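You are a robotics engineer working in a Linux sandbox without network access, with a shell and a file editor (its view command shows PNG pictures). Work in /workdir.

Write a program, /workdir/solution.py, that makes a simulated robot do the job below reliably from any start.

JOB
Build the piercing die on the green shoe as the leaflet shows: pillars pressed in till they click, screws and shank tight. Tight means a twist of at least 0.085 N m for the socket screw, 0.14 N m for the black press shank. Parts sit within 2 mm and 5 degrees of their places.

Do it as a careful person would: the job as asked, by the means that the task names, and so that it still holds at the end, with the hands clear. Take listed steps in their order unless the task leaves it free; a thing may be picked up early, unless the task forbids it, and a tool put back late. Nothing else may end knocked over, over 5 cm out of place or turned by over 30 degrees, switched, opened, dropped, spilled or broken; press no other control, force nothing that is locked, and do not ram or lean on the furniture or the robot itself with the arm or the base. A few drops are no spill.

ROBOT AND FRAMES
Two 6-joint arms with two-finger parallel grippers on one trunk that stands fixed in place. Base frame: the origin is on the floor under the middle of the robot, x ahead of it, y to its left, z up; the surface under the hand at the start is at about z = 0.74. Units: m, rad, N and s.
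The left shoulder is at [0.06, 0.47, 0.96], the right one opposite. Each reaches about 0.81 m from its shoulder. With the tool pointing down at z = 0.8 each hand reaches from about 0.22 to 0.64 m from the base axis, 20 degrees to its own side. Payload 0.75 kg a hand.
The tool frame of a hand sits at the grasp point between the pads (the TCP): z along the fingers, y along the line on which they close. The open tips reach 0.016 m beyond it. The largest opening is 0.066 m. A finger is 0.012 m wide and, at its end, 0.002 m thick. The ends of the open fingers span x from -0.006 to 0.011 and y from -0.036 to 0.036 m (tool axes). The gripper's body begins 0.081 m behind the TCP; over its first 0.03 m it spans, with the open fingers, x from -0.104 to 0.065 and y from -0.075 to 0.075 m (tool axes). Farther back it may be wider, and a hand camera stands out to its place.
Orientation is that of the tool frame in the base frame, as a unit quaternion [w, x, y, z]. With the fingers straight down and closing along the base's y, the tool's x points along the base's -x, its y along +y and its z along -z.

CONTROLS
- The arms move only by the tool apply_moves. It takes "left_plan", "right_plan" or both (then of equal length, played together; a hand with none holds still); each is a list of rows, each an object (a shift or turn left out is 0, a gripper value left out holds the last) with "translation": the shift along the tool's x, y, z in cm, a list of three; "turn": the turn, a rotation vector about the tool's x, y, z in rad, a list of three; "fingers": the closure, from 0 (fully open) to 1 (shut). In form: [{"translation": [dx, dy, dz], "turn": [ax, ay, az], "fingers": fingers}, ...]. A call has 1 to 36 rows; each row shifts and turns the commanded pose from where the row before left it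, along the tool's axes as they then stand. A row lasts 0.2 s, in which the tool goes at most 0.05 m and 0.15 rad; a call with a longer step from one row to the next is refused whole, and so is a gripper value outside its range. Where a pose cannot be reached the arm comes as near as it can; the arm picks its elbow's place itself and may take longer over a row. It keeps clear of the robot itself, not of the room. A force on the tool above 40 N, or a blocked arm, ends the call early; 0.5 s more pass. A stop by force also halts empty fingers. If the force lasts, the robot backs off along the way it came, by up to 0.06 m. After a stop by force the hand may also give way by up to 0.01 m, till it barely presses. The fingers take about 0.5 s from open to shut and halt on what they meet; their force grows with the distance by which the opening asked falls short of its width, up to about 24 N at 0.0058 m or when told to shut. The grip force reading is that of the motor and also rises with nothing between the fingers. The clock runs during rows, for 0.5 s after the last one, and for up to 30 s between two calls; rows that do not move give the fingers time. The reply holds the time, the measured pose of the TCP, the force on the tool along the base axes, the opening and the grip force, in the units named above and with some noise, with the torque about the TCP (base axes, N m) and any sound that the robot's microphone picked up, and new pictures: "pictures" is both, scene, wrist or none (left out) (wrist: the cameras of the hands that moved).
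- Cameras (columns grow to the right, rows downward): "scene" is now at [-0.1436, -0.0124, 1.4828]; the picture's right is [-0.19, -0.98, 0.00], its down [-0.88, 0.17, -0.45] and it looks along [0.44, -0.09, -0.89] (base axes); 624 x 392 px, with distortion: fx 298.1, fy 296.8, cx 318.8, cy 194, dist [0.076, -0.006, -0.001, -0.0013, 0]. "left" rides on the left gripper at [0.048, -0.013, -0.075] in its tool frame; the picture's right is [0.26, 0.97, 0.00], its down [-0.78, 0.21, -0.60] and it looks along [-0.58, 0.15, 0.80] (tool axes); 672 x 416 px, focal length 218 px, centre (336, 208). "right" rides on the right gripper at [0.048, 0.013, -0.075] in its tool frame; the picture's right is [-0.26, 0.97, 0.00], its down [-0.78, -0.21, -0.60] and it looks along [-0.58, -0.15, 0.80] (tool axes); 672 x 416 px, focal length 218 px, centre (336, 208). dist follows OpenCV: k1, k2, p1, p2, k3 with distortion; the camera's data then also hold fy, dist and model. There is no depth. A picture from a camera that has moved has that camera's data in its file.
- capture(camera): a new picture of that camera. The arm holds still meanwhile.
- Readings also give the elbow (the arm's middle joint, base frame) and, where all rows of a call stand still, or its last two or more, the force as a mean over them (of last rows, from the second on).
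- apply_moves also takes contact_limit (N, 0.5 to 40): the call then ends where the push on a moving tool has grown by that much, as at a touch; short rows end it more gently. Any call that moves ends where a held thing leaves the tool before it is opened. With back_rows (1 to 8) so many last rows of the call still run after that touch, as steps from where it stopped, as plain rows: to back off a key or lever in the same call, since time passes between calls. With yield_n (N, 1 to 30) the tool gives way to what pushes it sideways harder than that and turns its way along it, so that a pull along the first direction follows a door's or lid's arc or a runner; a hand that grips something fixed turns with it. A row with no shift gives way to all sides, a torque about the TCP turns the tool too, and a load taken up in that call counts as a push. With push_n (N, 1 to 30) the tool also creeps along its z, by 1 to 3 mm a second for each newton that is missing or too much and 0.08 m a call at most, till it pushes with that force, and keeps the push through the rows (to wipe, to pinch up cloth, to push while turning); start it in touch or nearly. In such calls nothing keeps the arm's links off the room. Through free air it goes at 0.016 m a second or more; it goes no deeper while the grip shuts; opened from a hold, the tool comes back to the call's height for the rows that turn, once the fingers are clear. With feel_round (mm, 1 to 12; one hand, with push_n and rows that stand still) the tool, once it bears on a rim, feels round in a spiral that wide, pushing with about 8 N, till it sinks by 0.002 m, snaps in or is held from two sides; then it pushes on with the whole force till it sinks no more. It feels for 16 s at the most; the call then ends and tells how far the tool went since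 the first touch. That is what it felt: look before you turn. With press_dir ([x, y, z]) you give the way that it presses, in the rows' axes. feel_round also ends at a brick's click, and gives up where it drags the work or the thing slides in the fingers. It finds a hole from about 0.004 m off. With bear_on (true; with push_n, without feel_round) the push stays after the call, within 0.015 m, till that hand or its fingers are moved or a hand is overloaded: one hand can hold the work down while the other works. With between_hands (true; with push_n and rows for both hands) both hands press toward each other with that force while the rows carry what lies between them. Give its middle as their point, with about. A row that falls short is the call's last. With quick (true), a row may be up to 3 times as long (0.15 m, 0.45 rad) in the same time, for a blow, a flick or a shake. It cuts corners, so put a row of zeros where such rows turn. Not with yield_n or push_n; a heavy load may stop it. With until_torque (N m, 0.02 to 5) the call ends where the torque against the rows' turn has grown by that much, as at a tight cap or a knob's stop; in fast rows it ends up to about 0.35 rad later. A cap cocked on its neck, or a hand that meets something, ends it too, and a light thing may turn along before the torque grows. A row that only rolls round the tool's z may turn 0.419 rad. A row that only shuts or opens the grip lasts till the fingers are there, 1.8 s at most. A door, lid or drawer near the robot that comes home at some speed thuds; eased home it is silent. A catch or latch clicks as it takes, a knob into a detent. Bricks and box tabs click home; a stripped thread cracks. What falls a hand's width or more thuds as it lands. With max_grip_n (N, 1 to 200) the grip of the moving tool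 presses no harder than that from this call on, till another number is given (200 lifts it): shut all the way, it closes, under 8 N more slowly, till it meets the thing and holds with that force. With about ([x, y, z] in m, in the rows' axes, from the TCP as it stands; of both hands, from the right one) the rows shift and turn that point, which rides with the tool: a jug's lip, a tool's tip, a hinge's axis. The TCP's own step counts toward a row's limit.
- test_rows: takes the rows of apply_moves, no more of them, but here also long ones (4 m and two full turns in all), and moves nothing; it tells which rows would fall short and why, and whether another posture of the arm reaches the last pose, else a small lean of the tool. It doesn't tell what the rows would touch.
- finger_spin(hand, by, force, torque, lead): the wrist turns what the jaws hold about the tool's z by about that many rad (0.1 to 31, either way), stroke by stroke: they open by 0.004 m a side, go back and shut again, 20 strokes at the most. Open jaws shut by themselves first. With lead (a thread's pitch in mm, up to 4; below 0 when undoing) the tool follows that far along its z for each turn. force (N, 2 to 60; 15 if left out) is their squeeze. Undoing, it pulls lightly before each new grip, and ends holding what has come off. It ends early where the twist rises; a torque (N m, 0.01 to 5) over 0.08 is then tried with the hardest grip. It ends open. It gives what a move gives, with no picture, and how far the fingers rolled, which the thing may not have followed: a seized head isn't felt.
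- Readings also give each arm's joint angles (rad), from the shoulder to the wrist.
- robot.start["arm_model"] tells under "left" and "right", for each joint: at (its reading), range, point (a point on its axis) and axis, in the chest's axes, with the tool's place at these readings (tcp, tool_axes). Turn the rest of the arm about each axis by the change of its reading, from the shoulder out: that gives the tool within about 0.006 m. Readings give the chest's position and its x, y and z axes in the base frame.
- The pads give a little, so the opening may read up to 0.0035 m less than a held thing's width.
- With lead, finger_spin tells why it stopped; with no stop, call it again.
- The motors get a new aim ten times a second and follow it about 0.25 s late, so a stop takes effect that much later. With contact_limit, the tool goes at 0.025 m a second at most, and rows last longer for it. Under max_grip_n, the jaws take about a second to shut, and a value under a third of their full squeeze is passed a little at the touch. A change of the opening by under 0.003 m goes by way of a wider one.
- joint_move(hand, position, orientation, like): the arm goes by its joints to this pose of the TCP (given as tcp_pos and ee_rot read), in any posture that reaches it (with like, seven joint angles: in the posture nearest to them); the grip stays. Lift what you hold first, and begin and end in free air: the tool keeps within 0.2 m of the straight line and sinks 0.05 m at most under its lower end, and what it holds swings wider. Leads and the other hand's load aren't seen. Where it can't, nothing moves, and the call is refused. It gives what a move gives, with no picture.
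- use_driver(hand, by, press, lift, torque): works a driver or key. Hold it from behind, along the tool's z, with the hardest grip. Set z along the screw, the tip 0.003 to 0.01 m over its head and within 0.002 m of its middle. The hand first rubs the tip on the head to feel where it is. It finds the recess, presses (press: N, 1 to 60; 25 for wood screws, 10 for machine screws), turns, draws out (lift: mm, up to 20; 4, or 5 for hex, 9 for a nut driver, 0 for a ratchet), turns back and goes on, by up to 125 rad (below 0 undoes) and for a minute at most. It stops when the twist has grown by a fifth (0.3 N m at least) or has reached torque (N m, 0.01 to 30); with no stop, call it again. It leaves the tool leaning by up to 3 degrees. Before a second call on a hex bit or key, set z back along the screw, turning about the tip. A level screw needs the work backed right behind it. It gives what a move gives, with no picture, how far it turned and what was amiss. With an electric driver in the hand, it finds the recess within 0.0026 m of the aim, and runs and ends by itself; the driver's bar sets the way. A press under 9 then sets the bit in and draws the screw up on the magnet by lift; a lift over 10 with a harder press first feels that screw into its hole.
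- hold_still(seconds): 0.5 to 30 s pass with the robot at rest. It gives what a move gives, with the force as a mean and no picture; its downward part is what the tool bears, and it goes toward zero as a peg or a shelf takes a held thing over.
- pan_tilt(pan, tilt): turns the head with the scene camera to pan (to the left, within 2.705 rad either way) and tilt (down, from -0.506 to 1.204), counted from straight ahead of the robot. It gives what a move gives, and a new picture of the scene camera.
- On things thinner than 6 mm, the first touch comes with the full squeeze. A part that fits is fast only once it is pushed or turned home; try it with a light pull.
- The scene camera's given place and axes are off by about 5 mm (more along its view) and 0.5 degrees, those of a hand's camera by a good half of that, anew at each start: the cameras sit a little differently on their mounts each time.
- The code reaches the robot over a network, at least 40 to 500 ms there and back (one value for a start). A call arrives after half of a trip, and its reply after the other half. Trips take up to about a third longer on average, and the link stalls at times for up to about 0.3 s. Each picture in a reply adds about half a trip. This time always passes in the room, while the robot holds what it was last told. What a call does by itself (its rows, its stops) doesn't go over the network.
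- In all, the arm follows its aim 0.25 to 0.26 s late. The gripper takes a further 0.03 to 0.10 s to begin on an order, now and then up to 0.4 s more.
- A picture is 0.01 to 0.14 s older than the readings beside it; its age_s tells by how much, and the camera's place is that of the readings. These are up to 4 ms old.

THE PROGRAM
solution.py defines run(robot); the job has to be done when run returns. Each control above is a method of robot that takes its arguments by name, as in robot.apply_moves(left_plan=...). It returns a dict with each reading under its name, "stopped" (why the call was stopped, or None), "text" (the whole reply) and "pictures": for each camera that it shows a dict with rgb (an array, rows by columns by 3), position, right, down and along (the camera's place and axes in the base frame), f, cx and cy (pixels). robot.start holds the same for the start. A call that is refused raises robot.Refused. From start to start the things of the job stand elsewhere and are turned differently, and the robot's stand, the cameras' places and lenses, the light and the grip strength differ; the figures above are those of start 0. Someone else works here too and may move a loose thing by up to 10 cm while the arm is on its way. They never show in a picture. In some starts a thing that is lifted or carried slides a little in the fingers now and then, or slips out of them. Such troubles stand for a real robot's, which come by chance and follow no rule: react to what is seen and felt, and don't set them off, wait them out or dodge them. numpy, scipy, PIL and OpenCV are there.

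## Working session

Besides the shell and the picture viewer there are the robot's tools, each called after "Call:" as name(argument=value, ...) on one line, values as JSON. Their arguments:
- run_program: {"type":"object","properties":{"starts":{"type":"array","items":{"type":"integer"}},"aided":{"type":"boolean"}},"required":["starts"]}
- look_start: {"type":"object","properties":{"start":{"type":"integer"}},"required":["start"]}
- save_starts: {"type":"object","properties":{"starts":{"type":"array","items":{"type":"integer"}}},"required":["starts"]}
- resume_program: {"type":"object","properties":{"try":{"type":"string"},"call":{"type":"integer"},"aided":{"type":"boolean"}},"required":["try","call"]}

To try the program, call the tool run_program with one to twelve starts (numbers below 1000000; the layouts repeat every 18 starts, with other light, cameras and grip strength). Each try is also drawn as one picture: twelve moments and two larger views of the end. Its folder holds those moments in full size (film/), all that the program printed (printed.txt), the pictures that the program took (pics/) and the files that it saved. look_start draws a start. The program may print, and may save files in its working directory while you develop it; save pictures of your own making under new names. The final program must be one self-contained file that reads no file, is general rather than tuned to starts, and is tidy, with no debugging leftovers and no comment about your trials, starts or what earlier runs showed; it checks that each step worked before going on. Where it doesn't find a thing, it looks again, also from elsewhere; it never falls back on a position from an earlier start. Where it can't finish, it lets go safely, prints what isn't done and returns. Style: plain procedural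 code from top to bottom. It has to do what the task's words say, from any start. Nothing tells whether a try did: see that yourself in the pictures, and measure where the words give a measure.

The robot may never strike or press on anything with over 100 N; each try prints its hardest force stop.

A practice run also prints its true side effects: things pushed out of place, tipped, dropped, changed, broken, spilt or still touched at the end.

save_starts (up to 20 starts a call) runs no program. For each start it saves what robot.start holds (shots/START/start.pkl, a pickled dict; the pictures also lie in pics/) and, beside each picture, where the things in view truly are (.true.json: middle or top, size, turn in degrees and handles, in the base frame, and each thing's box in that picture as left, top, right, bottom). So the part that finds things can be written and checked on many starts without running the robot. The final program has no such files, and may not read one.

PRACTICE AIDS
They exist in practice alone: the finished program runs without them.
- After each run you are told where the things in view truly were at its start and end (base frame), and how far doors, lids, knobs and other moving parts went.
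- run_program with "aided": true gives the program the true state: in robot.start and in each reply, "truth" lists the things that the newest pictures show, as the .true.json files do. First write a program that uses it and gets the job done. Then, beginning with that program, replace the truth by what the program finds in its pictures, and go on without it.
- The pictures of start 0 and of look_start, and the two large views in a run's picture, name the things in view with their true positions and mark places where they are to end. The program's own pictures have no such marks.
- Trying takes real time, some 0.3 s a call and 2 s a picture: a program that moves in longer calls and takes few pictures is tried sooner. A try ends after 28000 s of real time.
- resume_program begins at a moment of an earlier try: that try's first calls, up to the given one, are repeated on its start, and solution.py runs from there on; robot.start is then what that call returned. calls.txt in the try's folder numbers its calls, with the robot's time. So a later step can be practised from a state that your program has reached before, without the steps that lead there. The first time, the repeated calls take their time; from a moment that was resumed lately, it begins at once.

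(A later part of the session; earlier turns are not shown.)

```bash
cd /workdir && ls && wc -l src/*.py && awk 'length>120{print FILENAME": "FNR}' src/*.py; cat stub.py; cat harness.py
```

```text
__pycache__
an1.py
an2.py
an3.py
an4.py
an5.py
an6.py
band.py
build.py
cl.py
core.py
crop.py
dev.py
e1.py
e2.py
e3.py
e4.py
e5.py
e6.py
ed.py
ev.sh
exp_punch.py
fd.py
harness.py
kin0.py
lay.py
lost.py
lv.py
mont.py
pics
plan18.py
runs
seg.sh
shots
show.py
sl.py
sl2.py
sm.py
solution.py
src
start0
stub.py
t1.py
t10.py
t11.py
t12.py
t13.py
t14.py
t15.py
t16.py
t17.py
t18.py
t19.py
t2.py
t20.py
t21.py
t22.py
t23.py
t24.py
t25.py
t26.py
t27.py
t28.py
t29.py
t3.py
t30.py
t31.py
t32.py
t33.py
t34.py
t35.py
t36.py
t37.py
t38.py
t39.py
t4.py
t40.py
t41.py
t42.py
t43.py
t44.py
t45.py
t46.py
t47.py
t48.py
t49.py
t5.py
t50.py
t51.py
t52.py
t53.py
t54.py
t6.py
t7.py
t8.py
t9.py
tq.py
v
vis0.py
vis1.py
vw.py
xl.py
xlib.py
   87 src/a_head.py
  194 src/b_arm.py
  103 src/c_parts.py
  260 src/d_see.py
  417 src/e_map.py
  184 src/f_plan.py
  214 src/g_hands.py
  255 src/h_carry.py
  300 src/i_job.py
 2014 total
src/g_hands.py: 63
src/g_hands.py: 69
import sys; sys.path.insert(0,'/workdir')
import harness
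def run(robot): harness.go(robot)
"""development harness: logs, states for resuming, comparison with the truth"""
import sys,pickle,time,os,json,traceback,functools
import core as C
from core import *
np.set_printoptions(precision=1,suppress=True,linewidth=220)
S=dict(n=0,t=0,depth=0,truth=None,last=None)
TRUE={'shoe':'shoe','die plate':'die plate','stripper':'stripper','punch plate':'punch plate','blue plate':'pressure plate','screw':'screw','pillar':'pillar','spring':'spring','punch':'piercing punch','shank':'shank'}
def P(*a): print('%4d %4.0f'%(S['n'],S['t']),' '*S['depth'],*a)
class Wrap:
    def __init__(s,r): s.r=r; s.start=r.start; s.Refused=r.Refused; s.log=open('calls.pkl','wb')
    def __getattr__(s,k):
        f=getattr(s.r,k)
        def g(**kw):
            try: r=f(**kw)
            except s.Refused as e: P('REFUSED',k,e); raise
            S['n']+=1; S['t']=r['time_s']; S['last']=r
            if r.get('pictures') and 'truth' in r: S['truth']=r['truth']
            pickle.dump((S['n'],k,kw,{a:b for a,b in r.items() if a not in('pictures','text')}),s.log); s.log.flush()
            extra=[l for l in r['text'].split('\n') if 'out of reach' not in l and not l.startswith(('left','right','time_s','chest','head pan','stops so far','stopped in','truth')) and l.strip() and 'picture' not in l[:12]]
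            extra+=[l for l in r['text'].split('\n') if 'out of reach' in l]
            if r['time_s']-S.get('t_step',r['time_s'])>S.get('cap',420) or r['time_s']>3600: raise SystemExit('step too long')
            if extra or r.get('stopped'): P('#',k,str(r.get('stopped'))[:110],str(extra)[:160])
            return r
        return g
def six(d): return np.r_[d[:3]*1e3,d[3:]/DEG]
def short(a):
    if isinstance(a,np.ndarray) and a.shape==(4,4): return str(np.round(a[:3,3]*1e3,1))
    if isinstance(a,dict) and 'grasp' in a:
        if a['cost']==np.inf: return 'NONE'
        return '%s %s c%.1f lean %.0f%s'%(a['name'],a['hand'],a['cost'],np.arctan2(a['grasp'][0,2],-a['grasp'][2,2])/DEG,'' if a.get('seated') else ' spare')
    if isinstance(a,(dict,list)): return ''
    if isinstance(a,(float,np.floating)): return '%.1f'%(a*1e3)
    return str(a)[:40]
def true_of(name):
    k=TRUE.get(kind_of(name)); c=centre_of(things[name])
    L=[x for x in (S['truth'] or []) if k and k in x['name']]
    if not L: return ''
    x=min(L,key=lambda x:np.linalg.norm(np.array(x['centre'])-c))
    return 'true-belief %s z%s tilt %s yaw %s'%((np.array(x['centre'])-c)*1e3,x.get('foot_top_z'),x.get('tilt_deg',x.get('tilt')),x.get('turn_deg',x.get('yaw')))
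def trace(name,post=None,pre=True):
    f=getattr(C,name)
    @functools.wraps(f)
    def g(*a,**k):
        if pre: P(name,*[short(x) for x in a]); S['depth']+=1
        try: r=f(*a,**k)
        finally: S['depth']-=bool(pre)
        if post:
            o=post(r,*a,**k)
            if o: P(' =',name,o)
        return r
    setattr(C,name,g)
def name_of(thing): return next((n for n,t in things.items() if t is thing),'die')
def foot(hand):
    n=arms[hand]['held']; T=things[n]['T'] if n else tool_now(hand)@pose((0,0,.016))
    L=inv(things['shoe']['T'])@T; r=S['last']
    return '%s tilt %.1f F%s tz%.2f o%.1f'%(L[:3,3]*1e3,np.arccos(abs(T[2,2]))/DEG,np.round(r[hand+'_ft_force']),r[hand+'_wrist_torque'][2],r[hand+'_opening']*1e3)
def save(tag,**more):
    pickle.dump((arms,things,table_top,S['n'],more),open(f'state_{S["n"]}.pkl','wb')); P('== STATE',tag); S['t_step']=S['t'] or 1e9
def install():
    of=C.refit
    def refit(view,thing,spread):
        T0=thing['T']; r=fit(view,thing,spread); n=name_of(thing)
        ok=of(view,thing,spread) if False else r['score']>0.48
        if ok: thing['T']=r['T']
        d=twist(inv(T0)@r['T']); d[:3]=(r['T']-T0)[:3,3]
        P('fit',n,'s%.2f n%d'%(r['score'],r['count']),six(d),true_of(n if n!='die' else 'shoe'))
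        return ok
    C.refit=refit
    oh=C.refit_held
    def refit_held(view):
        n=arms[view['hand']]['held']; T0=things[n]['T']; sc=[]; f=C.fit
        def ff(*a): r=f(*a); sc.append('%.2f'%r['score']); return r
        C.fit=ff; r=oh(view); C.fit=f; d=twist(inv(T0)@things[n]['T']); d[:3]=(things[n]['T']-T0)[:3,3]
        P('held',n,*sc,six(d),true_of(n)); return r
    C.refit_held=refit_held
    ord_=C.refit_die
    def refit_die(view,*a):
        T0=things['shoe']['T']; sc=[]; f=C.fit
        def ff(*a): r=f(*a); sc.append('s%.2f n%d'%(r['score'],r['count'])); return r
        C.fit=ff; r=ord_(view,*a); C.fit=f; d=twist(inv(T0)@things['shoe']['T']); d[:3]=(things['shoe']['T']-T0)[:3,3]
        P('fit die',*sc,six(d)[[0,1,5]],true_of('shoe')[:30]); return r
    C.refit_die=refit_die
    ot=C.tighten
    def tighten(hand,*a):
        f=C.follow
        def ff(*b,**k): r=f(*b,**k); P('roll %.2f '%rolled(hand)+foot(hand)); return r
        C.follow=ff
        try: return ot(hand,*a)
        finally: C.follow=f
    C.tighten=tighten
    olf=C.look_for
    def look_for(name,places,again):
        pickle.dump((name,places,arms,things,table_top,S['n']),open(f'lost_{S["n"]}.pkl','wb')); S['t_step']=S['t']
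        if again>1: raise SystemExit('lost for good')
        olf(name,places,again); P('found',name,np.round(centre_of(things[name])*1e3),'tilt %.0f'%(np.arccos(things[name]['T'][2,2])/DEG),true_of(name))
    C.look_for=look_for
    oho=C.hover_over
    def hover_over(hand,T):
        name=arms[hand]['held']
        if (S.get('drop_from',99)<=S.get('k',-1) or name in S.get('drop_names',())) and name not in S.setdefault('dropped',[]):
            S['dropped'].append(name); hover=raised(T,entry_at(name,T)+.02)@inv(arms[hand]['grip']); path=route(hand,hover)[0]
            share=np.random.default_rng(S['n']).uniform(.2,1); P('DROP',name,'%.2f'%share)
            follow({hand:path[:max(1,int(share*len(path)))]}); stay(hand,fingers=min(OPEN,arms[hand]['opening']+.012)); stay(hand,fingers=0)
        return oho(hand,T)
    C.hover_over=hover_over
    ov=C.view_in
    def view_in(reply,hand):
        v=ov(reply,hand); pickle.dump((dict(v,rgb=cv2.imencode('.png',v['rgb'])[1]),arms,things),open(f'views/{S["n"]}.pkl','wb')); return v
    C.view_in=view_in; os.makedirs('views',exist_ok=True)
    for n in 'pick_up set_down draw_out look_for survey slide_die push_back draw_near bring let_go'.split(): trace(n)
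    trace('feed',lambda r,*a:'%.1f'%(r*1e3)); trace('press_home',lambda r,*a:str(r)); trace('screw_down'); trace('tighten',lambda r,*a:str(r))
    trace('settle',lambda r,*a:'%.1f'%(r*1e3) if r>.0015 else '',False)
    trace('off_seat',lambda r,*a:'%.1f'%(r*1e3) if r<1 else '',False)
    for n in ('stir','dip','trim','centre_on'): trace(n,lambda r,hand,*a,**k:' '.join(short(x) for x in a if isinstance(x,float))+' '+foot(hand),False)
    oroll=C.roll
    def roll(hand,angle,**k):
        if S.get('spy') and k.get('fingers'): k['pictures']='wrist'
        r=oroll(hand,angle,**k)
        P('roll %.2f '%rolled(hand)+foot(hand),[(x['foot_top_z'][0],x['yaw']) for x in r.get('truth',[]) if 'shank' in x['name']] if 'pictures' in k else ''); return r
    C.roll=roll
    trace('move',lambda r,hand,*a,**k:foot(hand) if k.get('touching') and arms[hand]['held'] else '',False)
    trace('holds',lambda r,hand,n:'' if r else 'NO %.1f'%(arms[hand]['opening']*1e3),False)
    od=C.do_step
    def do_step(*step):
        k=[i for i,s in enumerate(STEPS) if s[:2]==step[:2]][0]; save(f'step {k} {step[0]}',step=k,home=S['home']); S['spy']=False; S['k']=k; od(*step)
    C.do_step=do_step
    on=C.draw_near
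    def draw_near():
        S['home']=things['shoe']['T']; save('mapped',step=-1,home=S['home'])
        for n in things: P(n,np.round(centre_of(things[n])*1e3),'' if things[n]['T'][2,2]>.9 else 'NOT UPRIGHT') if kind_of(n) in('screw','spring','shank','shoe','rack','block','leaflet') else 0
        on()
    C.draw_near=draw_near
    ol=C.let_go
    def let_go(): save('end',step=len(STEPS),home=S.get('home')); ol()
    C.let_go=let_go
def layout(robot):
    def same(k):
        j=json.load(open(f'/workdir/shots/{k}/pics/000_scene.true.json')); L=j if isinstance(j,list) else j['things']
        return sum(np.linalg.norm(np.subtract(x['centre'],y['centre']))<.004 for x in L for y in robot.start['truth'])
    return max(range(18),key=same)
def go(robot,resume=None,until=None,ending=True,drops={},names=()):
    S['drop_names']=names
    sys.stdout=open('out.txt','w',buffering=1); install(); w=Wrap(robot)
    if drops: S['drop_from']=drops.get(layout(robot),99); P('layout',layout(robot),'drops from',S['drop_from'])
    try:
        if resume:
            a,t,tt,n,more=pickle.load(open('/workdir/runs/%s/state_%d.pkl'%resume,'rb')); S['n']=n; S['home']=more['home']
            for k in t: t[k].update(KINDS[kind_of(k)])
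            for k in t:
                for kind,seat,_ in STEPS:
                    if 'seat' in t[k] and kind==kind_of(k) and np.allclose(t[k]['seat'][:2,3],np.array(seat[:2])*MM): t[k]['seat']=seat_at(*seat)
            link['robot']=w; arms.update(a); things.update(t); table_top.update(tt)
            try:
                if more['step']<0: C.draw_near()
                for step in STEPS[max(more['step'],0):until]: C.do_step(*step)
            except Trouble as e: P('TROUBLE',e)
            if until is not None and until<len(STEPS): save('until',step=until,home=S['home'])
            elif ending: C.let_go(); C.push_back(S['home']); C.park()
        else: C.run(w)
    except BaseException: traceback.print_exc(file=sys.stdout)
    P('END cpu %.0f'%time.process_time())
```

```bash
cd /workdir && cat src/g_hands.py
```

```text
# ---------------------------------------------------------------- fine moves and looks

PARK = {hand: tool_pose((0.25, 0.48 * SIDE[hand], 1.03), 0, 0) for hand in HANDS}
# Where the left hand looks from (x, y, z, yaw, lean); the right one mirrors it.
OUTLOOKS = [(0.27, 0.30, 1.00, 0, 0), (0.35, 0.27, 0.93, -90, 0), (0.40, 0.28, 0.98, 0, 5),
            (0.50, 0.28, 0.99, 0, 20), (0.48, 0.10, 0.98, -10, 25), (0.45, 0.10, 0.93, -70, 35),
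            (0.38, 0.02, 0.93, -90, 10), (0.38, 0.08, 0.97, 0, 12), (0.33, 0.15, 0.93, 20, 30),
            (0.36, 0.15, 0.93, 80, 0), (0.29, 0.06, 0.97, 0, 0), (0.36, 0.12, 0.93, -50, -15)]


def view_in(reply, hand):
    picture = reply["pictures"][hand]
    return dict(hand=hand, q=arms[hand]["q"].copy(), opening=arms[hand]["opening"], rgb=picture["rgb"], f=picture["f"],
                centre=np.array([picture["cx"], picture["cy"]]) - 0.5, table=np.log([150, 145, 115.0]))


def stay(hand, rows=1, **options):
    return follow({hand: [arms[hand]["q"]] * rows}, touching=True, **options)


def look(hand):
    return view_in(stay(hand, pictures="wrist"), hand)


def settle(hand, T, tolerance):
    """Take out what the joints' friction has left of the way to T. Returns the distance that remains."""
    for _ in range(3):
        shift, turn = np.linalg.norm(twist(inv(tool_now(hand)) @ T).reshape(2, 3), axis=1)
        if shift < tolerance and turn < 0.012 or shift > 0.02:
            break
        follow({hand: [inverse(hand, T)]}, relax=True)
    return np.linalg.norm((tool_now(hand) - T)[:3, 3])


def travel(hand, T, fingers=None):
    """Go to T over everything that stands between; the fingers take their opening before the way down."""
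    for _ in range(3):
        path, above = route(hand, T)
        if not follow({hand: path})["cut"]:
            if not follow({hand: straight(hand, above, T)}, True, fingers=fingers)["cut"]:
                return
        reset_command(hand, raised(tool_now(hand), 0.01))
    raise Trouble(f"the way of the {hand} arm is blocked")


def park(but=None):
    for hand in HANDS:
        if hand != but and np.linalg.norm((tool_now(hand) - PARK[hand])[:3, 3]) > 0.05:
            travel(hand, PARK[hand])


def side_view(hand, point):
    """A view of a point on the die from low down, in which heights show well."""
    poses = [about_z(-SIDE[hand] * yaw * DEG, point) @ tool_pose((-0.015 - rise, 0, rise), 0, 25 * DEG)
             for yaw in range(0, 61, 10) for rise in (0.03, 0.05, 0.08, 0.12)]
    travel(hand, min(poses, key=lambda T: strain(hand, T) + crowding(*hand_points(hand, T, OPEN)) + 60 * T[2, 3]), OPEN)
    return look(hand)


def close_views(point):
    """Pictures of a point from close by, from up to three sides."""
    options, views = [], []
    for hand, yaw, lean, rise in itertools.product(HANDS, np.arange(-8, 8) * np.pi / 8, (0, 20, 40), (0.08, 0.12, 0.16)):
        T = about_z(yaw, point) @ tool_pose((-0.05 - 0.001 * lean, 0, rise), 0, lean * DEG)
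        if strain(hand, T) < 4:
            eye = (T @ arms[hand]["mount"])[:3, 3]
            hidden = any(hides(thing, carry(inv(thing["T"]), [point]), carry(inv(thing["T"]), eye))[0]
                         for thing in things.values())
            options.append((strain(hand, T) + crowding(*hand_points(hand, T, OPEN)) + 40 * rise + 6 * hidden, hand, yaw, T))
    while options and len(views) < 3:
        cost, hand, yaw, T = min(options, key=lambda option: option[0])
        if cost > 16:
            break
        park(but=hand)
        travel(hand, T, OPEN)
        views.append(look(hand))
        options = [option for option in options if abs(wrapped(option[2] - yaw)) > 0.7]
    return views


def survey(again):
    """Pictures of the whole table from both hands. Each time again they are taken from other places."""
    dx, dy, dz = [(0, 0, 0), (-0.03, 0.04, 0.01), (0, -0.04, 0.03)][again % 3]
    views = []
    for hand in HANDS:
        park()
        for x, y, z, yaw, lean in OUTLOOKS:
            T = tool_pose((x + dx, (y + dy) * SIDE[hand], z + dz), yaw * DEG * SIDE[hand], lean * DEG)
            path = paced([arms[hand]["q"], inverse(hand, T)])
            views.append(view_in(follow({hand: path}, True, fingers=OPEN, pictures="wrist"), hand))
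    park()
    return views


def refit(view, thing, spread):
    """Take a thing's pose from a close view, if that shows it."""
    result = fit(view, thing, spread)
    if result["score"] > 0.48:
        thing["T"] = result["T"]
    return result["score"] > 0.48


def refit_die(view, shift=1.5, yaw=0.6):
    """Take the die's pose from a close view; the farther off it is found, the better it has to show."""
    for widen, enough in ((1, 0.48), (4, 0.62)):
        result = fit(view, die(), spread_of(shift * widen, 0.5, 0.15, yaw * widen))
        near = np.linalg.norm((result["T"] - things["shoe"]["T"])[:3, 3]) < 2 * shift * MM
        if result["score"] > enough and (near or result["count"] > 100):
            move_die(result["T"])
            return True
    return False


def find_die(hand, shift=1.5, yaw=0.6):
    """Look where the die is; returns the view."""
    view = look(hand)
    refit_die(view, shift, yaw)
    return view


def refit_held(view):
    """Measure how the part sits in the fingers; it can slide along the pads and swivel between them.

    Returns whether it sits much as it did."""
    arm, tool = arms[view["hand"]], tool_now(view["hand"])
    thing = things[arm["held"]]
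    best = dict(T=thing["T"], score=0.7 if kind_of(arm["held"]) == "screw" else 0.4)
    trials = [(0.7, 1, 0), (2.5, 4, 0), (7, 14, 0)] + [(5, 10, angle) for angle in (-25, 25, -50, 50, -75, 75)]
    seen, count = 0, None
    for slide, swivel, angle in trials:
        if best["score"] > 0.8 or angle and seen > 0.45 or seen > 0.45 and count < 30:
            break
        G = inv(about_y(angle * DEG) @ arm["grip"])
        lever = np.block([[G[:3, :3], np.cross(G[:3, 3], G[:3, :3].T).T], [np.zeros((3, 3)), G[:3, :3]]])
        spread = np.diag(np.r_[np.r_[slide, 1, slide] * MM, np.r_[1, swivel, 1] * DEG] ** 2)
        if "sections" in thing:     # a round part slides along its axis
            spread[:3, :3] = (np.outer(G[2, :3], G[2, :3]) * slide ** 2 + np.eye(3) * 0.5) * MM ** 2
        result = fit(view, thing, lever @ spread @ lever.T, tool @ inv(G))
        count = count or result["count"] + 1
        if not angle:
            result["score"] *= min(1.2 * result["count"] / count, 1)
            seen = max(seen, result["score"])
        best = result if result["score"] > max(best["score"] + 0.04, 0.62 * bool(angle)) else best
    change = twist(inv(thing["T"]) @ best["T"])
    thing["T"], arm["grip"] = best["T"], inv(tool) @ best["T"]
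    return np.linalg.norm(change[:3]) < 0.008 and np.linalg.norm(change[3:]) < 6 * DEG


def wrist_step(hand, point, shift, yaw=0.0):
    """Joint readings that shift a point of the tool sideways and turn it about the vertical, by the wrist alone."""
    T, J = forward(hand, arms[hand]["q"] + arms[hand]["offset"])
    slide = J[:3, 3:] + np.cross(J[3:, 3:].T, point - T[:3, 3]).T
    A = np.vstack([slide[:2], 0.06 * J[5, 3:]])
    step = np.linalg.solve(A.T @ A + 0.008 ** 2 * np.eye(3), A.T @ np.r_[shift[:2], 0.06 * yaw])
    return arms[hand]["q"] + np.r_[0, 0, 0, step]


def elbow_step(hand, point, shift):
    """Joint readings that shift a point of the tool a little, without the shoulder and its wide friction band."""
    T, J = forward(hand, arms[hand]["q"] + arms[hand]["offset"])
    slide = J[:3, 2:5] + np.cross(J[3:, 2:5].T, point - T[:3, 3]).T
    step = np.linalg.solve(slide.T @ slide + 0.008 ** 2 * np.eye(3), slide.T @ shift)
    return arms[hand]["q"] + np.r_[0, 0, step, 0]


def wrapped(angle):
    return (angle + np.pi) % (2 * np.pi) - np.pi


def sunk(hand, q, depth):
    """Joint readings lower by depth through the shoulder alone, which presses without twisting the hand."""
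    return q + [0, depth / np.hypot(*(tool_now(hand)[:2, 3] - SHOULDER[hand][:2])), 0, 0, 0, 0]


def off_aim(hand, aim):
    """Where the foot of the held part is, and the shift and turn that it lacks to its aim."""
    thing = things[arms[hand]["held"]]
    yaw = 0.0 if "sections" in thing else wrapped(heading(aim) - heading(thing["T"]))
    return thing["T"][:3, 3], aim[:2, 3] - thing["T"][:2, 3], yaw


def trim(hand, aim):
    """Bring the held part over its aim by the wrist."""
    for _ in range(2):
        foot, shift, yaw = off_aim(hand, aim)
        if np.hypot(*shift) + 0.06 * abs(yaw) < 0.7 * MM:
            break
        follow({hand: [wrist_step(hand, foot, shift, yaw)]}, touching=True)


def stir(hand, aim, reach, press, turns=3, guided=False):
    """Rub the held part round its aim in a growing spiral while bearing on it lightly.

    Until a hole guides it, a slender part is rubbed only along the line on which the fingers close,
    where it cannot swivel."""
    foot, shift, yaw = off_aim(hand, aim)
    name, across = arms[hand]["held"], tool_now(hand)[:2, 1]
    sway = 0.0 if "sections" in things[name] else min(reach / 0.2, 0.7 * DEG)
    start, path = random.uniform(0, 2 * np.pi), []
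    for k in range(1, 6 * turns + 1):
        share, angle = k / (6 * turns), start + k * np.pi / 3
        circle = reach * share * np.array([np.cos(angle), np.sin(angle)])
        if kind_of(name) in SLENDER and not guided:
            circle = across * (across @ circle)
        turn = yaw + sway * np.sqrt(share) * np.sin(1.4 * k)
        path.append(sunk(hand, wrist_step(hand, foot, shift + circle, turn), press))
    path += [sunk(hand, wrist_step(hand, foot, shift, yaw), press)] * 2
    return follow({hand: path}, touching=True, rub=1.0)


def dip(hand, depth):
    return follow({hand: [sunk(hand, arms[hand]["q"], depth * share) for share in (0.3, 0.65, 1)]}, touching=True)
```

```bash
cd /workdir && cat src/h_carry.py
```

```text
# ---------------------------------------------------------------- carrying a part

def holds(hand, name):
    return abs(arms[hand]["opening"] - (GRIPS[kind_of(name)][2] - 1) * MM) < 0.003


def withdraw(hand, opening, step):
    """Open the fingers and step back."""
    stay(hand, relax=True)
    arms[hand]["held"] = None
    move(hand, tool_now(hand) @ step, 0.4, touching=True, fingers=opening)
    reset_command(hand, tool_now(hand))


def draw_out(hand, S):
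    """Lift the held part clear of its place S; where it binds, stir it loose."""
    name = arms[hand]["held"]
    clear, line = S[2, 3] + entry_at(name, S) + 0.01, tool_now(hand)
    for _ in range(9):
        before = things[name]["T"][2, 3]
        if before > clear:
            return
        step = min(clear + 0.008 - before, 0.025)
        move(hand, raised(line, tool_now(hand)[2, 3] + step - line[2, 3]), 0.35, touching=True)
        if things[name]["T"][2, 3] < before + 0.3 * step:
            stir(hand, things[name]["T"], 0.001, -0.005, 1)
    withdraw(hand, opening_for(name), stand_off(name))
    raise Missing(name + " does not come free")


def pick_up(way):
    """Look at a part from close by, take it and lift it clear."""
    name, hand, thing = way["name"], way["hand"], things[way["name"]]
    park(but=hand)
    thing["T"] = thing["T"] @ about_z(way["spins"][0])
    travel(hand, thing["T"] @ way["grasp"] @ stand_off(name), opening_for(name))
    if not refit(look(hand), thing, spread_of(3, 0.7, 0.3, 2, thing["T"])):
        raise Missing(name + " is no longer where it was")
    G = thing["T"] @ way["grasp"]
    settle(hand, G @ stand_off(name), 3 * MM)
    move(hand, G, 0.4, relax=True)
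    if settle(hand, G, 1 * MM) < 4 * MM:
        stay(hand, fingers=0)
    if not holds(hand, name):
        withdraw(hand, opening_for(name), stand_off(name))
        raise Missing(name + " did not come between the fingers")
    arms[hand].update(held=name, grip=inv(tool_now(hand)) @ thing["T"])
    draw_out(hand, thing["T"])
    refit_held(look(hand))


def feed(hand, S, entry):
    """Lower the held part to S, stirring it wherever it catches. Returns how high above S it stays."""
    name, grip = arms[hand]["held"], arms[hand]["grip"]
    thing, slender = things[name], kind_of(name) in SLENDER
    loose = kind_of(name) == "punch"        # its point has play in the first hole, and has a second one to find

    def height():
        return thing["T"][2, 3] - S[2, 3]

    move(hand, raised(S, entry + 0.004) @ inv(grip), 0.3)
    gap, out = max(height() - entry, 0), S[:2, 3] - SHOULDER[hand][:2]
    swing = out * gap * (SHOULDER[hand][2] - thing["T"][2, 3]) / (out @ out)      # a dip swings the hand inward
    trim(hand, pose((*swing, 0)) @ S)
    dip(hand, max(height() - entry, 0) + 0.003)
    if 0 < entry < 0.006:       # too shallow to tell by the height whether the part is in
        for reach in (0.002, 0.0035):
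            stir(hand, S, reach, 0.0025)
    caught, stirs, line = height() > entry - 0.002, 0, None
    while height() > 0.0012 and not thing.get("clicked"):
        if stirs >= (2 if slender or line is None else 4) + (not caught):
            break
        if caught:
            stirs += 1
            reach = 0.001 + stirs * (0.0005 if slender else 0.001)
            if loose and height() < entry / 2:
                stir(hand, S, reach + 0.0005, 0.0025, 2 + stirs, guided=True)
            else:
                press = 0.0025 + 0.0015 * stirs * (line is not None)
                stir(hand, thing["T"] if height() < entry - 0.003 else S, reach, press, 1 + stirs + (not slender))
        before = height()
        if before < -0.001:
            break
        if before < entry - 0.005:
            if line is None:
                line = S @ inv(grip) if loose else tool_now(hand)
            step = min(before + 0.002, 0.008 if slender else 0.012)
            move(hand, raised(line, tool_now(hand)[2, 3] - step - line[2, 3]), 0.25, touching=True)
        else:
            step = min(before + 0.002, 0.004)
            dip(hand, step)
        caught = before - height() < 0.4 * min(step, before)
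        if before - height() >= 0.005:
            stirs = 0
    return height()


def press_home(hand):
    """Press the held pillar until it clicks. If it seems to sink far, it is only giving way in the fingers."""
    thing = things[arms[hand]["held"]]
    lowest = thing["T"][2, 3] - 0.006
    for depth in (0.008, 0.012, 0.016, 0.02, 0.02):
        if thing.get("clicked") or thing["T"][2, 3] < lowest:
            break
        dip(hand, depth)
        if depth > 0.015 and not thing.get("clicked"):
            stir(hand, thing["T"], 0.002, 0.012, 2)
    return thing.get("clicked", False)


def hover_over(hand, S):
    """Hold the part above its place S, wherever it now sits in the fingers. Returns a view from there."""
    name = arms[hand]["held"]
    for _ in range(3):
        hover = raised(S, entry_at(name, S) + 0.02) @ inv(arms[hand]["grip"])
        if strain(hand, hover) + crowding(*hand_points(hand, hover, arms[hand]["opening"]), [name]) > BLOCKED:
            break
        travel(hand, hover)
        view = look(hand)
        if refit_held(view):
            return view
    raise Trouble(name + " has turned too far in the fingers")


def seen_on_die(hand, name, target):
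    """Measure a part that was put at a target on the die: from above and, where that leaves doubt, from the side.

    From above, a punch that stands on the stripper looks like one that is in. Returns whether the part was seen."""
    thing = things[name]

    def seen_in(view):
        refit_die(view)
        thing["T"] = on_die(target)
        return refit(view, thing, spread_of(0.7, 4, 1, 1, thing["T"]))

    if kind_of(name) != "punch" and seen_in(look(hand)) and abs(off_seat(name, target)) < 0.0025:
        return True
    return seen_in(side_view(hand, carry(on_die(target), (0, 0, thing["size"][2]))))


def set_down(hand, target, seated):
    """Put the held part at a target, given on the die or on the table, let go and see where it is."""
    name = arms[hand]["held"]
    thing = things[name]

    def place():
        return on_die(target) if seated else target

    for aside in np.array([0, 1.3, -1.3, 0, 2.6, -2.6]) * MM * ("sections" in thing):
        view = hover_over(hand, place())
        if seated:
            refit_die(view)
        aim = pose(aside * np.cross(tool_now(hand)[:3, 1], (0, 0, 1))) @ place()
        height = feed(hand, aim, entry_at(name, place()))
        must_click = seated and kind_of(name) == "pillar"
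        if thing.get("clicked") or -0.004 < height < 0.003 and (not must_click or press_home(hand)):
            break
        draw_out(hand, place())
    else:
        raise Trouble(name + " does not go in")
    withdraw(hand, opening_for(name), stand_off(name))
    thing["T"] = place()
    if not (seen_on_die(hand, name, target) if seated else refit(look(hand), thing, spread_of(2, 0.7, 1, 1, target))):
        raise Missing(name + " is not seen where it was put")


def put_aside():
    """Set down what a hand still holds: on its old place in the rack or on its rest, else on a spare spot."""
    for hand, arm in arms.items():
        if arm["held"]:
            name, here, home = arm["held"], {(hand, 0): (0, 0)}, things[arm["held"]].get("home")
            way = dict(transfer(name, here, {} if home is None else stances(name, home, [hand])), target=home)
            if way["cost"] > 14:
                way = min(way, detour(name, here), key=lambda way: way["cost"])
            if way["cost"] == np.inf:
                raise Trouble("there is no place for " + name)
            set_down(hand, way["target"] @ about_z(way["spins"][1]), False)


def look_for(name, places, again):
    """Find a part anew: at the places where it may have stayed, else anywhere on the table."""
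    views, thing = survey(again), things.pop(name)
    twins = [other for other in things.values() if (other["size"][:2] == thing["size"][:2]).all()]

    def unclaimed(found):
        return [(T, score) for T, score in found
                if all(distance(twin, centre_of(dict(thing, T=T))) > 0.003 for twin in twins)]

    def poses(views):
        found = unclaimed(locate(views, thing, T, spread_of(3, 3, 2, 3, T), 5) for T in places)
        if top_score(found) < LIKELY and "sections" in thing:
            found += unclaimed(candidates(sifted(views, thing["colour"]), kind_of(name), "upright", TABLE))
        for apart in (True, False) if "sections" in thing else (False,):
            if top_score(found) < SURE:
                found += unclaimed(fallen_poses(views, thing, apart))
        return found

    try:
        move_die(locate(views, die(), things["shoe"]["T"], spread_of(3, 0.5, 0.2, 1.5))[0])
        thing["T"] = seek(views, name, poses)
    finally:
        things[name] = thing


def off_seat(name, seat):
    """How far a part is above its seat on the die; infinite where it is not over that seat."""
    error = inv(on_die(seat)) @ things[name]["T"]
    askew = 0 if "sections" in things[name] else abs(error[1, 0])
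    if np.hypot(*error[:2, 3]) > 0.0035 or error[2, 2] < np.cos(3.5 * DEG) or askew > 0.04 or error[2, 3] < -0.004:
        return np.inf
    if kind_of(name) == "pillar":
        return 0 if things[name].get("clicked") else np.inf
    return error[2, 3]


def best_way(name, target):
    """The way to carry a part to a target on the die: directly where that suits a hand, else by a spare spot."""
    here = stances(name, things[name]["T"], lifting=True)
    goal = None if target is None else stances(name, on_die(target))
    way = dict(transfer(name, here, goal or {}), target=target, seated=True)
    if way["cost"] > 14:
        other = detour(name, here, goal)
        if other["cost"] + 6 < way["cost"]:
            way = dict(other, seated=False)
    if way["cost"] == np.inf:
        raise Missing("no hand can get at " + name)
    return way


def bring(name, seat=None, early=0.0, finish=None):
    """Bring a part to its seat on the die, letting go of it early above that, and finish it there.

    With no seat, bring it to a spare spot."""
    places, lost = [things[name]["T"]], 0
    for _ in range(9):
        try:
            if lost:
                look_for(name, places, lost - 1)
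                lost = 0
            put_aside()
            if seat is not None and off_seat(name, seat) < 0.003 + early * bool(finish):
                return finish(name, seat, early) if finish else None
            way = best_way(name, None if seat is None else raised(seat, early))
            target = way["target"] @ about_z(way["spins"][1])
            places = [things[name]["T"], on_die(target) if way["seated"] else target]
            pick_up(way)
            set_down(way["hand"], target, way["seated"])
            if seat is None:
                return None
        except Trouble as trouble:
            print(trouble)
            lost += bool(lost) or isinstance(trouble, Missing)
    raise Trouble(name + " could not be put in its place")
```

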